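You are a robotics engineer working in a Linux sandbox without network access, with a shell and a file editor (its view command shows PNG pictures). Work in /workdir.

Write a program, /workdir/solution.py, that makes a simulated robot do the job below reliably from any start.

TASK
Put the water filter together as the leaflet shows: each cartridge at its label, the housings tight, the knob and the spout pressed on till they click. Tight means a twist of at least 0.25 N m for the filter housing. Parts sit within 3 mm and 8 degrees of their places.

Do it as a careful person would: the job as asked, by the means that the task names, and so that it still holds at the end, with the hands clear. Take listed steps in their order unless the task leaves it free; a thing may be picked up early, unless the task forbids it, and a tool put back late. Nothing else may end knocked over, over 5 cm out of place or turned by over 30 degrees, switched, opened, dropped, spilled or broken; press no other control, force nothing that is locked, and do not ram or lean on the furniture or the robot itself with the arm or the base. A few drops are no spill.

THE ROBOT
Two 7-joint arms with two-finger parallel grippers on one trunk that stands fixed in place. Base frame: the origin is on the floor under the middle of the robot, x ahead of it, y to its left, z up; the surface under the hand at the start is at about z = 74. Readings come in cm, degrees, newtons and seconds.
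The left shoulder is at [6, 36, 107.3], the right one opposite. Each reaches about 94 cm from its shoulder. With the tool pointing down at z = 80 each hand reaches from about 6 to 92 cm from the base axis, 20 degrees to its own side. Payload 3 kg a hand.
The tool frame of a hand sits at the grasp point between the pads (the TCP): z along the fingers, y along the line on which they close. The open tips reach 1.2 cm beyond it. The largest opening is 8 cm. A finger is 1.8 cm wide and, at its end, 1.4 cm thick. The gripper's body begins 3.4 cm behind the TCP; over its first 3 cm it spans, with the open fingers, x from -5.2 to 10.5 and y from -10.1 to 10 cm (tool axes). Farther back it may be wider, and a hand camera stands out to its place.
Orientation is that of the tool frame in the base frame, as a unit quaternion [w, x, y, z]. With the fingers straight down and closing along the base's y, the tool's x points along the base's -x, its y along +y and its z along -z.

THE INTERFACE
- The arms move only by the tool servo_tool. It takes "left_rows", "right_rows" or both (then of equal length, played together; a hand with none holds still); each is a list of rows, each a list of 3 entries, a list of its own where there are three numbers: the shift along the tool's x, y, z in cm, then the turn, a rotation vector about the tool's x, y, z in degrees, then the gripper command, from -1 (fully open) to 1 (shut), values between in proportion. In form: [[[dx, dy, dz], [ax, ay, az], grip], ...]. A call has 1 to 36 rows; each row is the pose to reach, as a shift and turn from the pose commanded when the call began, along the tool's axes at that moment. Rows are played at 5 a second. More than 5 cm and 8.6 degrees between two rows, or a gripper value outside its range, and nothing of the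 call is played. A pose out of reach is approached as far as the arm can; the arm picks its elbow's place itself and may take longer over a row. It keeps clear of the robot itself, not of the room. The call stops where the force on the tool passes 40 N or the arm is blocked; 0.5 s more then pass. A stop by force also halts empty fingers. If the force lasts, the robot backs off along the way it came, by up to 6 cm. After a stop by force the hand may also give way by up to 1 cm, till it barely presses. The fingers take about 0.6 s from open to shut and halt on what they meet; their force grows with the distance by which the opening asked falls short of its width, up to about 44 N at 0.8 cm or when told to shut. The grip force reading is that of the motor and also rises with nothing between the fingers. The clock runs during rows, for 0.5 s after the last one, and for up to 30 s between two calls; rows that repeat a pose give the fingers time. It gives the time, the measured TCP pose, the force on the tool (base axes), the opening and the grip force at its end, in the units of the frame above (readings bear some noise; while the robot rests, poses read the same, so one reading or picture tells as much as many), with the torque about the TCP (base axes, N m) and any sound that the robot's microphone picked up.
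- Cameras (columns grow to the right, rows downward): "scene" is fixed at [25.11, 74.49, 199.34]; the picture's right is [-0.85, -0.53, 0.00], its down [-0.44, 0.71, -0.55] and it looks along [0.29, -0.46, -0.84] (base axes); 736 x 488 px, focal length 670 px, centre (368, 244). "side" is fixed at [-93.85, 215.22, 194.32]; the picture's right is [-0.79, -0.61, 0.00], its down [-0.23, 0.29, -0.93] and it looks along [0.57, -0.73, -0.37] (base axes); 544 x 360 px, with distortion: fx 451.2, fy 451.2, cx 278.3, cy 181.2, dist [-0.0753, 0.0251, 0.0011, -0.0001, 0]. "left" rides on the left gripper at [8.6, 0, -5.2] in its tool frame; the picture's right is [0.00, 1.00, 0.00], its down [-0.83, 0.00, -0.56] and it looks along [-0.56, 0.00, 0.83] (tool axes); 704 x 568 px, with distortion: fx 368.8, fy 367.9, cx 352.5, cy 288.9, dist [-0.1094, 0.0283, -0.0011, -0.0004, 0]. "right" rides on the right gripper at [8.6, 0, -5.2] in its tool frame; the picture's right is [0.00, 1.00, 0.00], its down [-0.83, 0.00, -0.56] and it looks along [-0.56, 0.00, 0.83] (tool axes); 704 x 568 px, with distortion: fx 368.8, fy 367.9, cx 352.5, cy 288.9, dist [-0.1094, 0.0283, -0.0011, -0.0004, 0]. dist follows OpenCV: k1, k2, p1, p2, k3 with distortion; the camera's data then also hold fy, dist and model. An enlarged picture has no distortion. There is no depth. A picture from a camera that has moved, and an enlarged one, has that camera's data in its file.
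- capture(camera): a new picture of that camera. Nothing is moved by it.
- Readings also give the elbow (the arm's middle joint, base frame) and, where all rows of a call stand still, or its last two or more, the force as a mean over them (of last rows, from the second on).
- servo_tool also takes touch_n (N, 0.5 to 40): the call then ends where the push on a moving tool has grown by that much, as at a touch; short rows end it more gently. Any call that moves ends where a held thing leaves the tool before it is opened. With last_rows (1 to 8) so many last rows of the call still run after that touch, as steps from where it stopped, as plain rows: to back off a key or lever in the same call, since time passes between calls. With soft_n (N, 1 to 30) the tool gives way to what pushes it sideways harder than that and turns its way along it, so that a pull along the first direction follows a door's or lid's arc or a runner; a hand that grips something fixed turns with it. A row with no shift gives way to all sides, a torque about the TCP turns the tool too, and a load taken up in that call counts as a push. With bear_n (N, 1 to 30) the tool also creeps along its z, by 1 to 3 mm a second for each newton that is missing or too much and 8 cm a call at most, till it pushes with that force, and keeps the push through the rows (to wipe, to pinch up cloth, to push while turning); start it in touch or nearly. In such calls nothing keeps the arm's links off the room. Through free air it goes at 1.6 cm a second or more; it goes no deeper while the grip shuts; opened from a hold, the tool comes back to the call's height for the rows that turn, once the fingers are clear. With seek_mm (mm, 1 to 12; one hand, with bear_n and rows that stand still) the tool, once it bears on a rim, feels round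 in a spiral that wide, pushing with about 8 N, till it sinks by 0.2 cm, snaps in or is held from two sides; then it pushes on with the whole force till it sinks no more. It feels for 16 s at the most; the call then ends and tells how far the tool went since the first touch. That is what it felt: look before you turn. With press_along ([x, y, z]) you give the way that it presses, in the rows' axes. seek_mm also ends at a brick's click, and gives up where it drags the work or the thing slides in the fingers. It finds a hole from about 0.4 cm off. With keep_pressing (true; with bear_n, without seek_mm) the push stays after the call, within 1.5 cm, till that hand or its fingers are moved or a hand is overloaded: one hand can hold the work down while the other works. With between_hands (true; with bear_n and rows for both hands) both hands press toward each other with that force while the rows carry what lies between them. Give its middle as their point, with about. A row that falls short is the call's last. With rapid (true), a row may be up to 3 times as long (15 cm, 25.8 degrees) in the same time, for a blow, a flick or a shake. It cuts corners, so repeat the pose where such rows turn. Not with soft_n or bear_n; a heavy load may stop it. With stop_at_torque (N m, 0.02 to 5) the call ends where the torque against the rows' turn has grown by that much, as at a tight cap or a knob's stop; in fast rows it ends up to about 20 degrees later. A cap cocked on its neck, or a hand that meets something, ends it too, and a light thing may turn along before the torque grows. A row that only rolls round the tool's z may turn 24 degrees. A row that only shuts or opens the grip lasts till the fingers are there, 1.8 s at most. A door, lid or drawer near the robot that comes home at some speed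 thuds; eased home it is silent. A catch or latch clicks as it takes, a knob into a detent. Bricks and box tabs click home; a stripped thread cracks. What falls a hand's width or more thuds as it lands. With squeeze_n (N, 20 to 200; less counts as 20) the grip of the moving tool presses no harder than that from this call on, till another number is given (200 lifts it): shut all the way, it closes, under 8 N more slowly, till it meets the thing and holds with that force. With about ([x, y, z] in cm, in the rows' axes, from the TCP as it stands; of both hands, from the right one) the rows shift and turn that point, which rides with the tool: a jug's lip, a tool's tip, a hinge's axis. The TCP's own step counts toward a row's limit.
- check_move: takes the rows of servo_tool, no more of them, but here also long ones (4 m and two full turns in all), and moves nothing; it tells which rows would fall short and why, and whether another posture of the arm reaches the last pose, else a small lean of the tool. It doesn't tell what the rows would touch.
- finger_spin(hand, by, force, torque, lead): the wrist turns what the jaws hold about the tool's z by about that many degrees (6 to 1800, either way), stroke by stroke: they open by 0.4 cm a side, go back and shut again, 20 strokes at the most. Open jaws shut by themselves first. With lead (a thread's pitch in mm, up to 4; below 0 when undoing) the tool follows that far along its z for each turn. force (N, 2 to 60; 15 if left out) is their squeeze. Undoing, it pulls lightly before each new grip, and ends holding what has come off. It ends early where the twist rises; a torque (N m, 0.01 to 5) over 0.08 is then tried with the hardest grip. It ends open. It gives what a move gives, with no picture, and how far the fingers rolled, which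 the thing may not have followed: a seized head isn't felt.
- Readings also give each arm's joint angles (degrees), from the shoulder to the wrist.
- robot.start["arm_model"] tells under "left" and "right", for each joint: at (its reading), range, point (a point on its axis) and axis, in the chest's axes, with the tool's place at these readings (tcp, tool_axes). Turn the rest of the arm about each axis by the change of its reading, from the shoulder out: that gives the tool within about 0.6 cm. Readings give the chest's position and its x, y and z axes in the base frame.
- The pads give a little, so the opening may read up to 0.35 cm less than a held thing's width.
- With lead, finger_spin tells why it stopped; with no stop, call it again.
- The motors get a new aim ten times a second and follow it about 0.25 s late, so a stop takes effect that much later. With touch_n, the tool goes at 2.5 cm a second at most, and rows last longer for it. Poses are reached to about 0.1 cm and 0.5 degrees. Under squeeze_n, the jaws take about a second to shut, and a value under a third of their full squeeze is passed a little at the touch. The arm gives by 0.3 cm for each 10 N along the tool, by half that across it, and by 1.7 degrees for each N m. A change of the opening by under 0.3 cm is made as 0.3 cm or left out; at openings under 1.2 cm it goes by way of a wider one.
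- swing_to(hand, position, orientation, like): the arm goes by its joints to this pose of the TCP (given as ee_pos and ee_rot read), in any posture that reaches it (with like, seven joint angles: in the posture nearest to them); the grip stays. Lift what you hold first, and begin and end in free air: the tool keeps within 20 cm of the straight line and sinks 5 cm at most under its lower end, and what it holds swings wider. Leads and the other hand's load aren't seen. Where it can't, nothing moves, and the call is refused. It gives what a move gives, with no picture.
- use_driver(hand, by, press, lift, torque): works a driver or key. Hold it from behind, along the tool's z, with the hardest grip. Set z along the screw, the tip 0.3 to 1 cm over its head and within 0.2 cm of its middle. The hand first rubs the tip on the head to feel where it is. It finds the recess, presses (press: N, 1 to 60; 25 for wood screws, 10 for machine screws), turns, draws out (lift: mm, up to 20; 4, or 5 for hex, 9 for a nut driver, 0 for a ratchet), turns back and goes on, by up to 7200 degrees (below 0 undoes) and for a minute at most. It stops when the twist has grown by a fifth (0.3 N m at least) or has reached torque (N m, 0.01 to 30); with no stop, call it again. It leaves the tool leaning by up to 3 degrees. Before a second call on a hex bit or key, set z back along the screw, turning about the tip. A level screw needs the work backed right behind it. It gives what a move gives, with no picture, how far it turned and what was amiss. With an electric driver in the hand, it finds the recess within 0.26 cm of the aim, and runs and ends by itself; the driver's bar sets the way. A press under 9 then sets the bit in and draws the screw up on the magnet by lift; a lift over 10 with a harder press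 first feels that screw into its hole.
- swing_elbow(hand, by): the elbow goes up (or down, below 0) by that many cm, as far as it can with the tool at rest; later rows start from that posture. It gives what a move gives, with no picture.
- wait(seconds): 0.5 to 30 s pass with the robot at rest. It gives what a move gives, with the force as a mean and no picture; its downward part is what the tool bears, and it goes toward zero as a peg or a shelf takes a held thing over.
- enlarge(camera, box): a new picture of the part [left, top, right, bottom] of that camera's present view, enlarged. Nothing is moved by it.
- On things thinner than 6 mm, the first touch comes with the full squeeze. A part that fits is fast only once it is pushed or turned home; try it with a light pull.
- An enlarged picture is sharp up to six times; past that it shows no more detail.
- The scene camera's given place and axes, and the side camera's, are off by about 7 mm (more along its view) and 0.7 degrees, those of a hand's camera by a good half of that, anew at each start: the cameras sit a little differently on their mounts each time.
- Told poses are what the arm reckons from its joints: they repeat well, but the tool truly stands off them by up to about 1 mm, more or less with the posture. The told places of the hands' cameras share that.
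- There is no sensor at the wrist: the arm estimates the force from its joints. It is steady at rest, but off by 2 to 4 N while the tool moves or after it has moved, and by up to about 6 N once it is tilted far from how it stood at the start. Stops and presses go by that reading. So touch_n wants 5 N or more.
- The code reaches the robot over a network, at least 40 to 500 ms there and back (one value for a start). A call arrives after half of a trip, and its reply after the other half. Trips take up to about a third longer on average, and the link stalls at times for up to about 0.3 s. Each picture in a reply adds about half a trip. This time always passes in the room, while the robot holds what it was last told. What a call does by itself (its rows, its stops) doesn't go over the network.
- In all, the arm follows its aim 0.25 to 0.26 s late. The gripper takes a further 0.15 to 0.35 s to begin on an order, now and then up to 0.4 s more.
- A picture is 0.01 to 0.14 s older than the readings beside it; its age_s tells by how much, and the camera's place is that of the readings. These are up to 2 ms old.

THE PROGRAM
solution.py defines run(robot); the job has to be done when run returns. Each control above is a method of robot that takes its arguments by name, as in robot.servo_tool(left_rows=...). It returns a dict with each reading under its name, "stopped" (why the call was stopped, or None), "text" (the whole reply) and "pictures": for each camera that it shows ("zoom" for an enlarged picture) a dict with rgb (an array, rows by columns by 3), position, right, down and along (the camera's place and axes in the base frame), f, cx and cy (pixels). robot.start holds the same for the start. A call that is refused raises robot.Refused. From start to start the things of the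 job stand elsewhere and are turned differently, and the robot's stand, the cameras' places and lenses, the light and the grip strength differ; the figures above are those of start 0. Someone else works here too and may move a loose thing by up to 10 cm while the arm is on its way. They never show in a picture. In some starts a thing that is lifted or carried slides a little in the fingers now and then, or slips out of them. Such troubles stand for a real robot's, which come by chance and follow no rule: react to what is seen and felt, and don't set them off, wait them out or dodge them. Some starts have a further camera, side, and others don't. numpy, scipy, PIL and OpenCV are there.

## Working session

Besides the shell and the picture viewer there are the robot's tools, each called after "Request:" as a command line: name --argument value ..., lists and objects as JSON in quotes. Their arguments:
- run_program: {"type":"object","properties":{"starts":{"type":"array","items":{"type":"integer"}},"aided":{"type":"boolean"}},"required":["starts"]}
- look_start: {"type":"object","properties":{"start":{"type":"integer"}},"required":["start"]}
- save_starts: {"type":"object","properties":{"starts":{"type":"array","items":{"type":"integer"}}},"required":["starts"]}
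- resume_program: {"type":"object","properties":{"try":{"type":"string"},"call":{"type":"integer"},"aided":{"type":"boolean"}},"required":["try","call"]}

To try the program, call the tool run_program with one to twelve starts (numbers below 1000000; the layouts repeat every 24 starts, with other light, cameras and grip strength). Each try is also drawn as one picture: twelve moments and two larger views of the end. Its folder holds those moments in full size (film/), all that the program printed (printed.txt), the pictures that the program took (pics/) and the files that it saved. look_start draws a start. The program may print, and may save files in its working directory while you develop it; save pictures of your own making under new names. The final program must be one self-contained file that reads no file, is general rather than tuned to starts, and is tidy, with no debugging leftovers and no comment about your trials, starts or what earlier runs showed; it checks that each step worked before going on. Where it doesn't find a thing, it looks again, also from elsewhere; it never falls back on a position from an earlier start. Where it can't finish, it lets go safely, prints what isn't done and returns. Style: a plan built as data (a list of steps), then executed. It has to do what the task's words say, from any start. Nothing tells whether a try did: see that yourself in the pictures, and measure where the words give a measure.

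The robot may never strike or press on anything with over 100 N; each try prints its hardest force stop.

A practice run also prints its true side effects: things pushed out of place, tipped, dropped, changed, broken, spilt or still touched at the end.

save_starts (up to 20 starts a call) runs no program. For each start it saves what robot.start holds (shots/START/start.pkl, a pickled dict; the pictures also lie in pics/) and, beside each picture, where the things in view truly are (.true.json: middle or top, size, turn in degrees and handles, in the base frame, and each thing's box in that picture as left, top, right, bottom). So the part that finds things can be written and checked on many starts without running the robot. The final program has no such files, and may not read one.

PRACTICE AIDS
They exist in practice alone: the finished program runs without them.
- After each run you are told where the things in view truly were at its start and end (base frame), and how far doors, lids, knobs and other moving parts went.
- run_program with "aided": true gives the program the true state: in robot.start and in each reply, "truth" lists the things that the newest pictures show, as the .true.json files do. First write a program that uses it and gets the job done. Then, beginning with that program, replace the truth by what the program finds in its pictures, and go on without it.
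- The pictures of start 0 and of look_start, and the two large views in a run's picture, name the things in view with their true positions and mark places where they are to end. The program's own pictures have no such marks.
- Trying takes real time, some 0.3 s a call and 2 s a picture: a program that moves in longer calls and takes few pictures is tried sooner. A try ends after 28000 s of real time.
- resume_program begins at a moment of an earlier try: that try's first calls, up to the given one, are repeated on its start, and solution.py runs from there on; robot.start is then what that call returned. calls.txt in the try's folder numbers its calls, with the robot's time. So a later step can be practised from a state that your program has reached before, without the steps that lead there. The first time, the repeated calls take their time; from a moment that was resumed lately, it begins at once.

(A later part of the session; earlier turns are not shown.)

View /workdir/v/a.png

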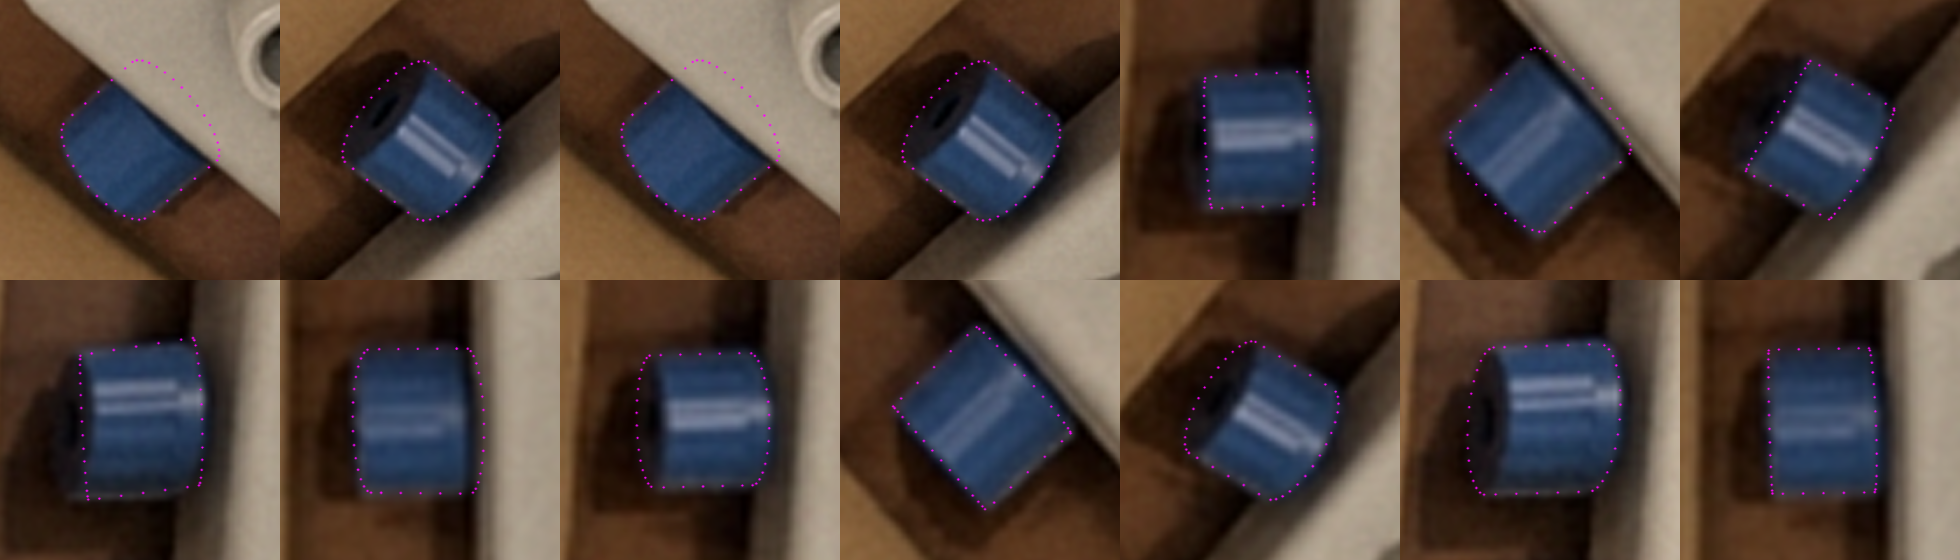

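```bash
cd /workdir && cat exp/e12.py | head -80; cat exp/head.py | head -70; grep -n "finger_spin\|seek\|bear" -r runs/012_start6/calls.txt | head -20
```

```text
def hard(b,robot,S):
    h='right'; base=np.array([68.0,0,77.5]); Rb=rz(-93.5); L=lambda u,v,z=0: base+Rb@np.array([u,v,z])
    b.move('left',[45,45,105],DOWN)
    def T(name,near):
        return min(truth(b.last,name) or [dict(centre=[0,0,0])],key=lambda t:np.linalg.norm(np.array(t['centre'])-near))
    def tell(name):
        p=b.pose(h)[0]; t=T(name,p); print('#',name,t.get('centre'),t.get('yaw'),t.get('tilt'),t.get('foot_top_z'),'base',[ (t['centre'],t['yaw']) for t in truth(b.last,'filter base')])
    for c,u in (((73.4,-24.9),-3.5),((73.7,-33.7),5)):
        R=DOWN
        b.move(h,[c[0],c[1],103],R,g=-1); b.move(h,[c[0],c[1],85.4],R,step=2,hold=1); b.move(h,[c[0],c[1],85.4],g=1,squeeze_n=30)
        b.move(h,[c[0],c[1],100],step=2); N=L(u,0)
        b.move(h,[N[0],N[1],101]); shot(b,h); tell('filter housing')
        b.move(h,[N[0],N[1],90.5],step=2,hold=1)
        b.move(h,[N[0],N[1],87],step=.15,touch_n=6,tag='touch'); tell('filter housing')
        b.move(h,b.cmd[h][0],hold=3,bear_n=8,seek_mm=3,tag='seek'); tell('filter housing'); shot(b,h)
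        for k in range(4):
            t=time.time(); b.last=robot.finger_spin(hand=h,by=720 if u<0 else 240,force=25,torque=.4,lead=2); b.sync(h); b.show(h,'spin real %.1f'%(time.time()-t)); tell('filter housing')
        shot(b,h)
        b.move(h,b.cmd[h][0],g=-1); b.move(h,b.cmd[h][0]+12*Z); b.move(h,b.cmd[h][0],DOWN); shot(b,h); tell('filter housing')
    R=rz(86.5)@DOWN@ry(-20)
    print('z axis',R[:,2])
    if R[1,2]<0: R=rz(86.5)@DOWN@ry(20)
    b.move(h,[54.5,-24.3,100],DOWN); b.move(h,[54.5,-24.3,100],rz(20)@DOWN);R0=rz(-86.5+10)@R
    b.move(h,[54.5,-24.3,86],R0,g=grip_of(5)); shot(b,h); tell('flow knob'); b.move(h,[54.5,-24.3,76.1],R0,step=1,hold=1); b.move(h,[54.5,-24.3,76.1],g=1,squeeze_n=200)
    b.move(h,[54.5,-24.3,98],R0); N=L(12.5,3.6); b.move(h,N+22*Z,R); b.move(h,N+5*Z,R,step=2,hold=1); shot(b,h); tell('flow knob')
    b.move(h,N+1.5*Z,step=.15,touch_n=6,tag='touch'); tell('flow knob')
    b.move(h,b.cmd[h][0],hold=3,bear_n=25,seek_mm=3,press_along=(R.T@-Z).tolist(),tag='seek'); tell('flow knob'); shot(b,h)
    b.move(h,b.cmd[h][0],g=grip_of(4)); b.move(h,N+22*Z); shot(b,h); tell('flow knob')
    b.move(h,[56.3,-17.8,98],R0); b.move(h,[56.3,-17.8,84],R0,g=grip_of(6)); shot(b,h); tell('spout collar')
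    b.move(h,[56.3,-17.8,75.6],R0,step=1,hold=1); b.move(h,[56.3,-17.8,75.6],g=1,squeeze_n=25)
    b.move(h,[56.3,-17.8,98],R0); N=L(12.5,-2.8); b.move(h,N+22*Z,R); b.move(h,N+5*Z,R,step=2,hold=1); shot(b,h); tell('spout collar')
    b.move(h,N+1.4*Z,step=.15,touch_n=6,tag='touch'); tell('spout collar')
    b.move(h,b.cmd[h][0],g=grip_of(4.6)); b.move(h,N+22*Z); shot(b,h); tell('spout collar')
    dump()
    b.move(h,[62,-41.6,104],rz(2)@DOWN,g=grip_of(4)); shot(b,h); tell('swivel spout')
    P=np.array([62.6+3.6,-41.6+.13,88.4]); b.move(h,P+[-.3,0,6]); shot(b,h); b.move(h,P+[-.3,0,0],step=1,hold=1); b.move(h,b.cmd[h][0],g=1,squeeze_n=200); shot(b,h); tell('swivel spout')
    b.move(h,b.cmd[h][0]+5*Z,step=.5,touch_n=10); tell('swivel spout');b.move(h,b.cmd[h][0]+10*Z); R=rz(-3.5)@DOWN
    b.move(h,L(12.5,-3.1,26),R); b.move(h,L(12.5,-3.1,17),R,step=1,hold=1); shot(b,h); tell('swivel spout')
    b.move(h,L(12.5,-3.1,13),step=.15,touch_n=6,tag='touch'); tell('swivel spout')
    b.move(h,b.cmd[h][0],hold=3,bear_n=28,seek_mm=4,tag='seek'); tell('swivel spout'); shot(b,h)
    b.move(h,b.cmd[h][0],g=grip_of(4)); b.move(h,b.cmd[h][0]+12*Z); shot(b,h); tell('swivel spout')
    dump()
def run(robot):
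    b=B(robot); S=robot.start; h='left'
    seals=sorted([np.array(t['centre']) for t in truth(S,'housing seal')],key=lambda c:c[1])
    if any(abs(t['centre'][0]-68)<.15 and abs(t['centre'][1])<.15 for t in truth(S,'filter base')): return hard(b,robot,S)
    b.move('right',[45,-45,105],DOWN)
    i=1
    b.move(h,seals[i]+10*Z,DOWN,g=grip_of(6.6)); shot(b,h)
    c0=np.array(ring(b,seals[i])['centre'])
    rng=np.random.default_rng(int(c0[1]*10))
    b.move(h,c0+3*Z)
    for k in range(26):
        t=ring(b,c0); c=c0
        if abs(t['centre'][2]-c0[2])>.15 or t['tilt']>3:
            print('# ring off',t['centre'],t['tilt']); i=(i+1)%3
            if i==1: break
            b.move(h,c0+10*Z); b.move(h,seals[i]+10*Z); shot(b,h); c=c0=np.array(ring(b,seals[i])['centre']); b.move(h,c0+3*Z)
        cmd=rng.uniform(5.66,5.86); dz=.25
        b.move(h,c+dz*Z,step=.5,hold=1,g=grip_of(6.6))
        b.move(h,c+dz*Z,g=grip_of(cmd)); o=['%.2f'%cmd]
        def note():
            t=ring(b,c); o.append('w%.2f f%.1f z%.1f t%d'%(b.last[h+'_gripper_width'],b.last[h+'_gripper_force'],t['centre'][2]-b.pose(h)[0][2],t['tilt']))
        note(); b.move(h,c+(dz+1.0)*Z,step=.5); note()
        for j in range(2): b.last=robot.wait(seconds=2); note()
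        z=ring(b,c)['centre'][2]-c[2]
        b.move(h,c+(dz+max(0,1.0-z))*Z,step=.3); b.move(h,b.cmd[h][0],g=grip_of(6.6),hold=1)
        print('#',' | '.join(o))
    b.move(h,c+12*Z)
import numpy as np, time, pickle
from scipy.spatial.transform import Rotation as Rot
def quat_R(q): return Rot.from_quat([q[1],q[2],q[3],q[0]]).as_matrix()
def R_quat(R):
    q=Rot.from_matrix(R).as_quat(); return [float(q[3]),float(q[0]),float(q[1]),float(q[2])]
def rz(a): return Rot.from_euler('z',a,degrees=True).as_matrix()
def ry(a): return Rot.from_euler('y',a,degrees=True).as_matrix()
def rx(a): return Rot.from_euler('x',a,degrees=True).as_matrix()
DOWN=np.diag([-1.,1,-1])
CAMP=np.array([8.6,0,-5.2]); CAMA=np.array([-0.5616,0,0.8274])
class B:
    def __init__(s,robot):
        s.r=robot; s.last=robot.start; s.cmd={}; s.g={'left':-1,'right':-1}
        for h in ('left','right'): s.sync(h)
    def sync(s,h): s.cmd[h]=(np.array(s.last[h+'_ee_pos']),quat_R(s.last[h+'_ee_rot']))
    def pose(s,h): return np.array(s.last[h+'_ee_pos']),quat_R(s.last[h+'_ee_rot'])
    def show(s,h,tag=''):
        r=s.last; p,R=s.pose(h)
        print(tag,'t=%.1f'%r['clock'],p,'F',r[h+'_force'],'M',r[h+'_moment'],'w',r[h+'_gripper_width'],'gf',r[h+'_gripper_force'],'stop',r['stopped'],[l for l in r['text'].split('\n') if not l.startswith(('left_','right_','clock','chest')) and 'joints allow' not in l and 'stops so far' not in l and l!=r['stopped']])
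    def move(s,h,p,R=None,g=None,step=4.,astep=8.,hold=0,tag='',**kw):
        p0,R0=s.cmd[h]; p=np.array(p,float); R=R0 if R is None else R
        if g is not None: s.g[h]=g
        d=R0.T@(p-p0); a=Rot.from_matrix(R0.T@R).as_rotvec(degrees=True)
        n=int(max(1,np.ceil(np.linalg.norm(d)/step),np.ceil(np.linalg.norm(a)/astep)))
        n=min(n,36-hold)
        rows=[[(d*k/n).tolist(),(a*k/n).tolist(),float(s.g[h])] for k in list(range(1,n+1))+[n]*hold]
        t=time.time()
        s.last=s.r.servo_tool(**{h+'_rows':rows},**kw)
        s.cmd[h]=(p,R)
        if s.last['stopped'] or kw.get('bear_n') or 'out of reach' in s.last['text']: s.sync(h)
        s.show(h,tag+' real %.1f'%(time.time()-t))
        return s.last
    def look(s,h,target,dist,R):
        p=np.array(target)-R@(CAMP+dist*CAMA)
        return s.move(h,p,R,hold=1)
def grip_of(w): return float(np.clip(1-w/4.,-1,1))
def truth(r,name): return [t for t in r['truth'] if t['name']==name]
LOG=open('log.txt','w')
_print=print
def print(*a):
    _print(*a,file=LOG); LOG.flush()
def zoom(b,h,target,half,name=None):
    p,R=b.pose(h); c=p+R@CAMP
    v=np.array(target)-c
    d=v@(R@CAMA); u=v@R[:,1]/d*368.8+352.5; w=v@(R@np.array([-0.8274,0,-0.5616]))/d*368+288.9
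    s=half/d*368.8
    box=[int(max(0,u-s)),int(max(0,w-s*.807)),int(min(704,u+s)),int(min(568,w+s*.807))]
    r=b.r.enlarge(camera=h,box=box)
    print('zoom',name,box)
    return r['pictures']['zoom']

SHOTS=[]
def shot(b,h,box=(0,0,704,568),tag=''):
    r=b.r.enlarge(camera=h,box=list(box)); pic=r['pictures']['zoom']
    SHOTS.append(dict(pic=pic,hand=h,pose=b.pose(h),tag=tag,width=b.last[h+'_gripper_width'],truth=r.get('truth'),q=b.last[h+'_joint angles']))
    return pic
def dump(): pickle.dump(SHOTS,open('shots.pkl','wb'))
Z=np.array([0,0,1.])
def ring(b,c):
    L=[t for t in b.last['truth'] if t['name']=='housing seal']
    return min(L,key=lambda t:np.hypot(*(np.array(t['centre'])-c)[:2])) if L else None
def st(b,h,tag,c=None):
    p=b.pose(h)[0]; t=ring(b,p if c is None else c)
    print('#',tag,'z%.2f'%p[2],'w',b.last[h+'_gripper_width'],'gf',b.last[h+'_gripper_force'],'Fz',b.last[h+'_force'][2],t and (np.round(np.array(t['centre'])-p,1).tolist(),t['tilt']),'STOP' if b.last['stopped'] else '')
    return t
def rows(b,h,L,**kw):
    p0,R0=b.cmd[h]
    b.last=b.r.servo_tool(**{h+'_rows':[[(R0.T@(np.array(p)-p0)).tolist(),[0,0,0],float(g)] for p,g in L]},**kw)
    b.cmd[h]=(np.array(L[-1][0]),R0); b.g[h]=L[-1][1]
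    if b.last['stopped']: b.sync(h)
12:12 78.9 s finger_spin
13:13 104.7 s finger_spin
14:14 117.8 s finger_spin
15:15 130.4 s finger_spin
31:31 179.2 s finger_spin
32:32 206.3 s finger_spin
33:33 226.4 s finger_spin
34:34 254.2 s finger_spin
```

```bash
cd /workdir && ls runs/012_start6; cut -c1-420 runs/012_start6/log.txt | tail -50
```

```text
calls.txt
film
film.png
log.txt
pics
printed.txt
shots.pkl
solution.py
 real 1.9 t=261.8 [ 54.47 -24.31  99.94] F [0.0, 0.9, -0.3] M [-0.2, 0.25, -0.08] w 7.97 gf 0.1 stop None []
 real 1.4 t=263.2 [ 54.49 -24.27 100.01] F [-0.5, 1.4, -1.3] M [-0.1, 0.12, -0.03] w 7.97 gf 0.0 stop None []
 real 1.5 t=264.9 [ 54.56 -24.27  85.97] F [-0.6, 0.5, -0.2] M [-0.21, 0.16, 0.03] w 5.24 gf 0.0 stop None []
# flow knob [54.5, -24.3, 75.1] -83.0 0 [74.0, 76.2] base [([68.0, 0.0, 77.1], -96.0)]
 real 2.7 t=268.4 [ 54.52 -24.26  76.1 ] F [-0.2, 1.5, 0.7] M [-0.22, 0.25, -0.07] w 4.96 gf 0.1 stop None []
 real 2.6 t=270.3 [ 54.51 -24.26  76.09] F [-0.2, 1.4, 0.6] M [-0.2, 0.23, -0.05] w 2.73 gf 34.2 stop None []
 real 2.8 t=272.3 [ 54.41 -24.35  97.97] F [1.0, 1.7, -0.9] M [-0.26, 0.32, -0.1] w 2.73 gf 33.9 stop None []
 real 3.0 t=275.1 [ 70.8  -12.74  99.53] F [-0.9, 0.7, -0.6] M [-0.19, 0.05, -0.12] w 2.73 gf 33.6 stop None []
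 real 2.5 t=277.9 [ 70.85 -12.68  82.56] F [-1.4, 0.5, -0.3] M [-0.23, 0.1, -0.19] w 2.73 gf 34.1 stop None []
# flow knob [70.9, -12.7, 81.6] -7.0 0 [80.5, 82.7] base [([68.0, 0.0, 77.1], -96.0)]
touch real 3.5 t=281.6 [ 70.88 -12.7   81.15] F [-0.1, 0.4, 2.2] M [-0.29, 0.14, -0.08] w 2.73 gf 33.6 stop stopped in row 12 (right hand): the force on the tool changed by as much as was asked; the commanded pose now lies on the row's line, as far along as the tool got []
# flow knob [70.9, -12.7, 80.2] -7.0 0 [79.1, 81.3] base [([68.0, 0.0, 77.1], -96.0)]
seek real 12.6 t=289.6 [ 70.4  -12.73  79.42] F [-0.5, 0.3, 2.1] M [-0.15, 0.08, -0.01] w 2.7 gf 33.5 stop stopped in row 4 (right hand): it sank and bears again, or is held from two sides; the commanded pose is now the measured one ['the right tool went since the first touch: [-0.51, -0.05, -1.72]', 'heard: snap']
# flow knob [70.4, -12.8, 78.6] -8.0 0 [77.5, 79.7] base [([68.1, 0.0, 77.1], -95.0)]
 real 1.5 t=291.4 [ 70.4  -12.73  79.42] F [-0.6, 0.3, 1.1] M [-0.16, 0.06, -0.01] w 4.0 gf 0.0 stop None []
 real 1.4 t=293.4 [ 70.85 -12.78  99.44] F [-0.2, 1.2, -0.3] M [-0.22, 0.12, -0.19] w 4.0 gf 0.1 stop None []
# flow knob [70.4, -12.8, 78.6] -8.0 0 [77.5, 79.7] base [([68.1, 0.0, 77.1], -95.0)]
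 real 1.9 t=296.6 [ 56.31 -17.79  97.95] F [0.4, 2.0, 1.7] M [-0.26, 0.4, 0.01] w 4.0 gf 0.0 stop None []
 real 1.1 t=298.2 [ 56.36 -17.86  83.94] F [-2.0, 2.1, -0.7] M [-0.34, 0.0, 0.0] w 6.01 gf 0.0 stop None []
# spout collar [56.3, -17.8, 74.7] -22.0 0 [74.0, 75.4] base [([68.1, 0.0, 77.1], -95.0)]
 real 1.8 t=301.6 [ 56.34 -17.79  75.53] F [-0.1, 1.8, -1.1] M [-0.25, 0.21, 0.02] w 6.01 gf 0.0 stop None []
 real 2.1 t=304.2 [ 56.32 -17.8   75.51] F [-0.2, 1.9, -1.1] M [-0.28, 0.19, 0.03] w 3.5 gf 20.4 stop None []
 real 2.3 t=306.2 [ 56.26 -17.86  97.94] F [-0.2, 2.5, 1.4] M [-0.41, 0.41, -0.13] w 3.5 gf 20.8 stop None []
 real 4.1 t=309.0 [ 64.45 -12.3   99.42] F [-1.1, -0.5, -1.5] M [-0.11, -0.06, -0.15] w 3.5 gf 20.5 stop None []
 real 3.5 t=311.8 [ 64.48 -12.32  82.46] F [0.5, 0.9, -0.9] M [-0.18, 0.14, -0.09] w 3.5 gf 21.0 stop None []
# spout collar [64.5, -12.4, 81.7] 54.0 0 [80.9, 82.4] base [([68.1, 0.0, 77.1], -95.0)]
touch real 3.3 t=315.4 [ 64.46 -12.34  81.22] F [-1.3, 1.2, 1.0] M [-0.39, 0.03, -0.04] w 3.5 gf 20.6 stop stopped in row 11 (right hand): the force on the tool changed by as much as was asked; the commanded pose now lies on the row's line, as far along as the tool got []
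# spout collar [64.5, -12.4, 80.4] 54.0 0 [79.7, 81.1] base [([68.1, 0.0, 77.1], -95.0)]
 real 1.3 t=316.8 [ 64.47 -12.34  81.22] F [-1.2, 1.2, 1.2] M [-0.4, 0.05, -0.03] w 4.59 gf 0.1 stop None []
 real 1.0 t=318.6 [ 64.43 -12.35  99.54] F [-1.1, 1.8, 0.1] M [-0.38, 0.02, -0.23] w 4.59 gf 0.1 stop None []
# spout collar [65.8, -12.9, 79.3] 88.0 90 [77.1, 81.5] base [([68.1, 0.0, 77.1], -95.0)]
 real 1.7 t=322.1 [ 62.14 -41.65 103.85] F [1.2, 2.3, 0.1] M [-0.25, 0.35, -0.05] w 4.0 gf 0.1 stop None []
# swivel spout [62.6, -41.6, 83.2] -88.0 1 [75.1, 91.4] base [([68.1, 0.0, 77.1], -95.0)]
 real 1.0 t=324.1 [ 66.08 -41.49  94.29] F [-0.3, 0.4, -0.3] M [-0.09, 0.13, -0.08] w 4.0 gf 0.1 stop None []
 real 1.2 t=326.9 [ 66.1  -41.45  88.33] F [-0.9, 2.1, -0.5] M [-0.37, 0.15, -0.01] w 4.0 gf 0.1 stop None []
 real 0.9 t=328.3 [ 66.11 -41.45  88.34] F [-0.7, 2.1, -0.4] M [-0.36, 0.15, -0.01] w 1.12 gf 34.5 stop None []
# swivel spout [62.6, -41.6, 83.2] -88.0 1 [75.1, 91.4] base [([68.1, 0.0, 77.1], -95.0)]
 real 2.6 t=331.6 [ 66.02 -41.49  93.32] F [0.5, 2.2, -3.3] M [-0.26, 0.19, -0.01] w 1.12 gf 33.7 stop None []
# swivel spout [62.5, -41.6, 88.2] -88.0 1 [80.0, 96.4] base [([68.1, 0.0, 77.1], -95.0)]
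 real 1.3 t=333.0 [ 66.   -41.54 103.29] F [0.8, 1.5, -1.5] M [-0.16, 0.32, -0.01] w 1.12 gf 34.5 stop None []
 real 2.2 t=335.4 [ 64.2  -12.32 103.49] F [0.8, 1.3, -1.8] M [-0.25, 0.21, -0.02] w 1.12 gf 34.0 stop None []
 real 2.3 t=338.2 [ 64.15 -12.29  94.53] F [1.0, 1.7, -0.3] M [-0.34, 0.19, -0.02] w 1.12 gf 33.8 stop None []
# swivel spout [60.6, -12.1, 89.4] -93.0 1 [81.3, 97.6] base [([68.1, 0.0, 77.1], -95.0)]
touch real 5.7 t=345.0 [ 64.17 -12.3   90.78] F [0.4, 0.5, 2.2] M [-0.18, 0.25, 0.08] w 1.12 gf 34.1 stop stopped in row 27 (right hand): the force on the tool changed by as much as was asked; the commanded pose now lies on the row's line, as far along as the tool got []
# swivel spout [60.6, -12.0, 85.7] -93.0 0 [77.6, 93.8] base [([68.1, 0.0, 77.1], -95.0)]
seek real 22.0 t=362.4 [ 64.23 -12.21  90.62] F [0.1, -0.2, 6.4] M [-0.09, 0.24, 0.08] w 1.15 gf 33.6 stop None ['the right tool went since the first touch: [0.04, 0.07, -0.17]']
# swivel spout [60.6, -12.0, 85.7] -92.0 0 [77.6, 93.9] base [([68.1, 0.0, 77.1], -95.0)]
 real 1.7 t=364.7 [ 64.21 -12.21  90.63] F [0.5, -0.2, -0.6] M [-0.1, 0.27, 0.1] w 4.03 gf 0.0 stop None []
 real 1.3 t=366.2 [ 64.1  -12.18 102.16] F [0.8, 0.8, -1.1] M [-0.07, 0.24, 0.01] w 4.03 gf 0.0 stop None []
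# swivel spout [60.1, -12.0, 85.5] -92.0 3 [77.2, 93.9] base [([68.1, 0.0, 77.1], -95.0)]
```

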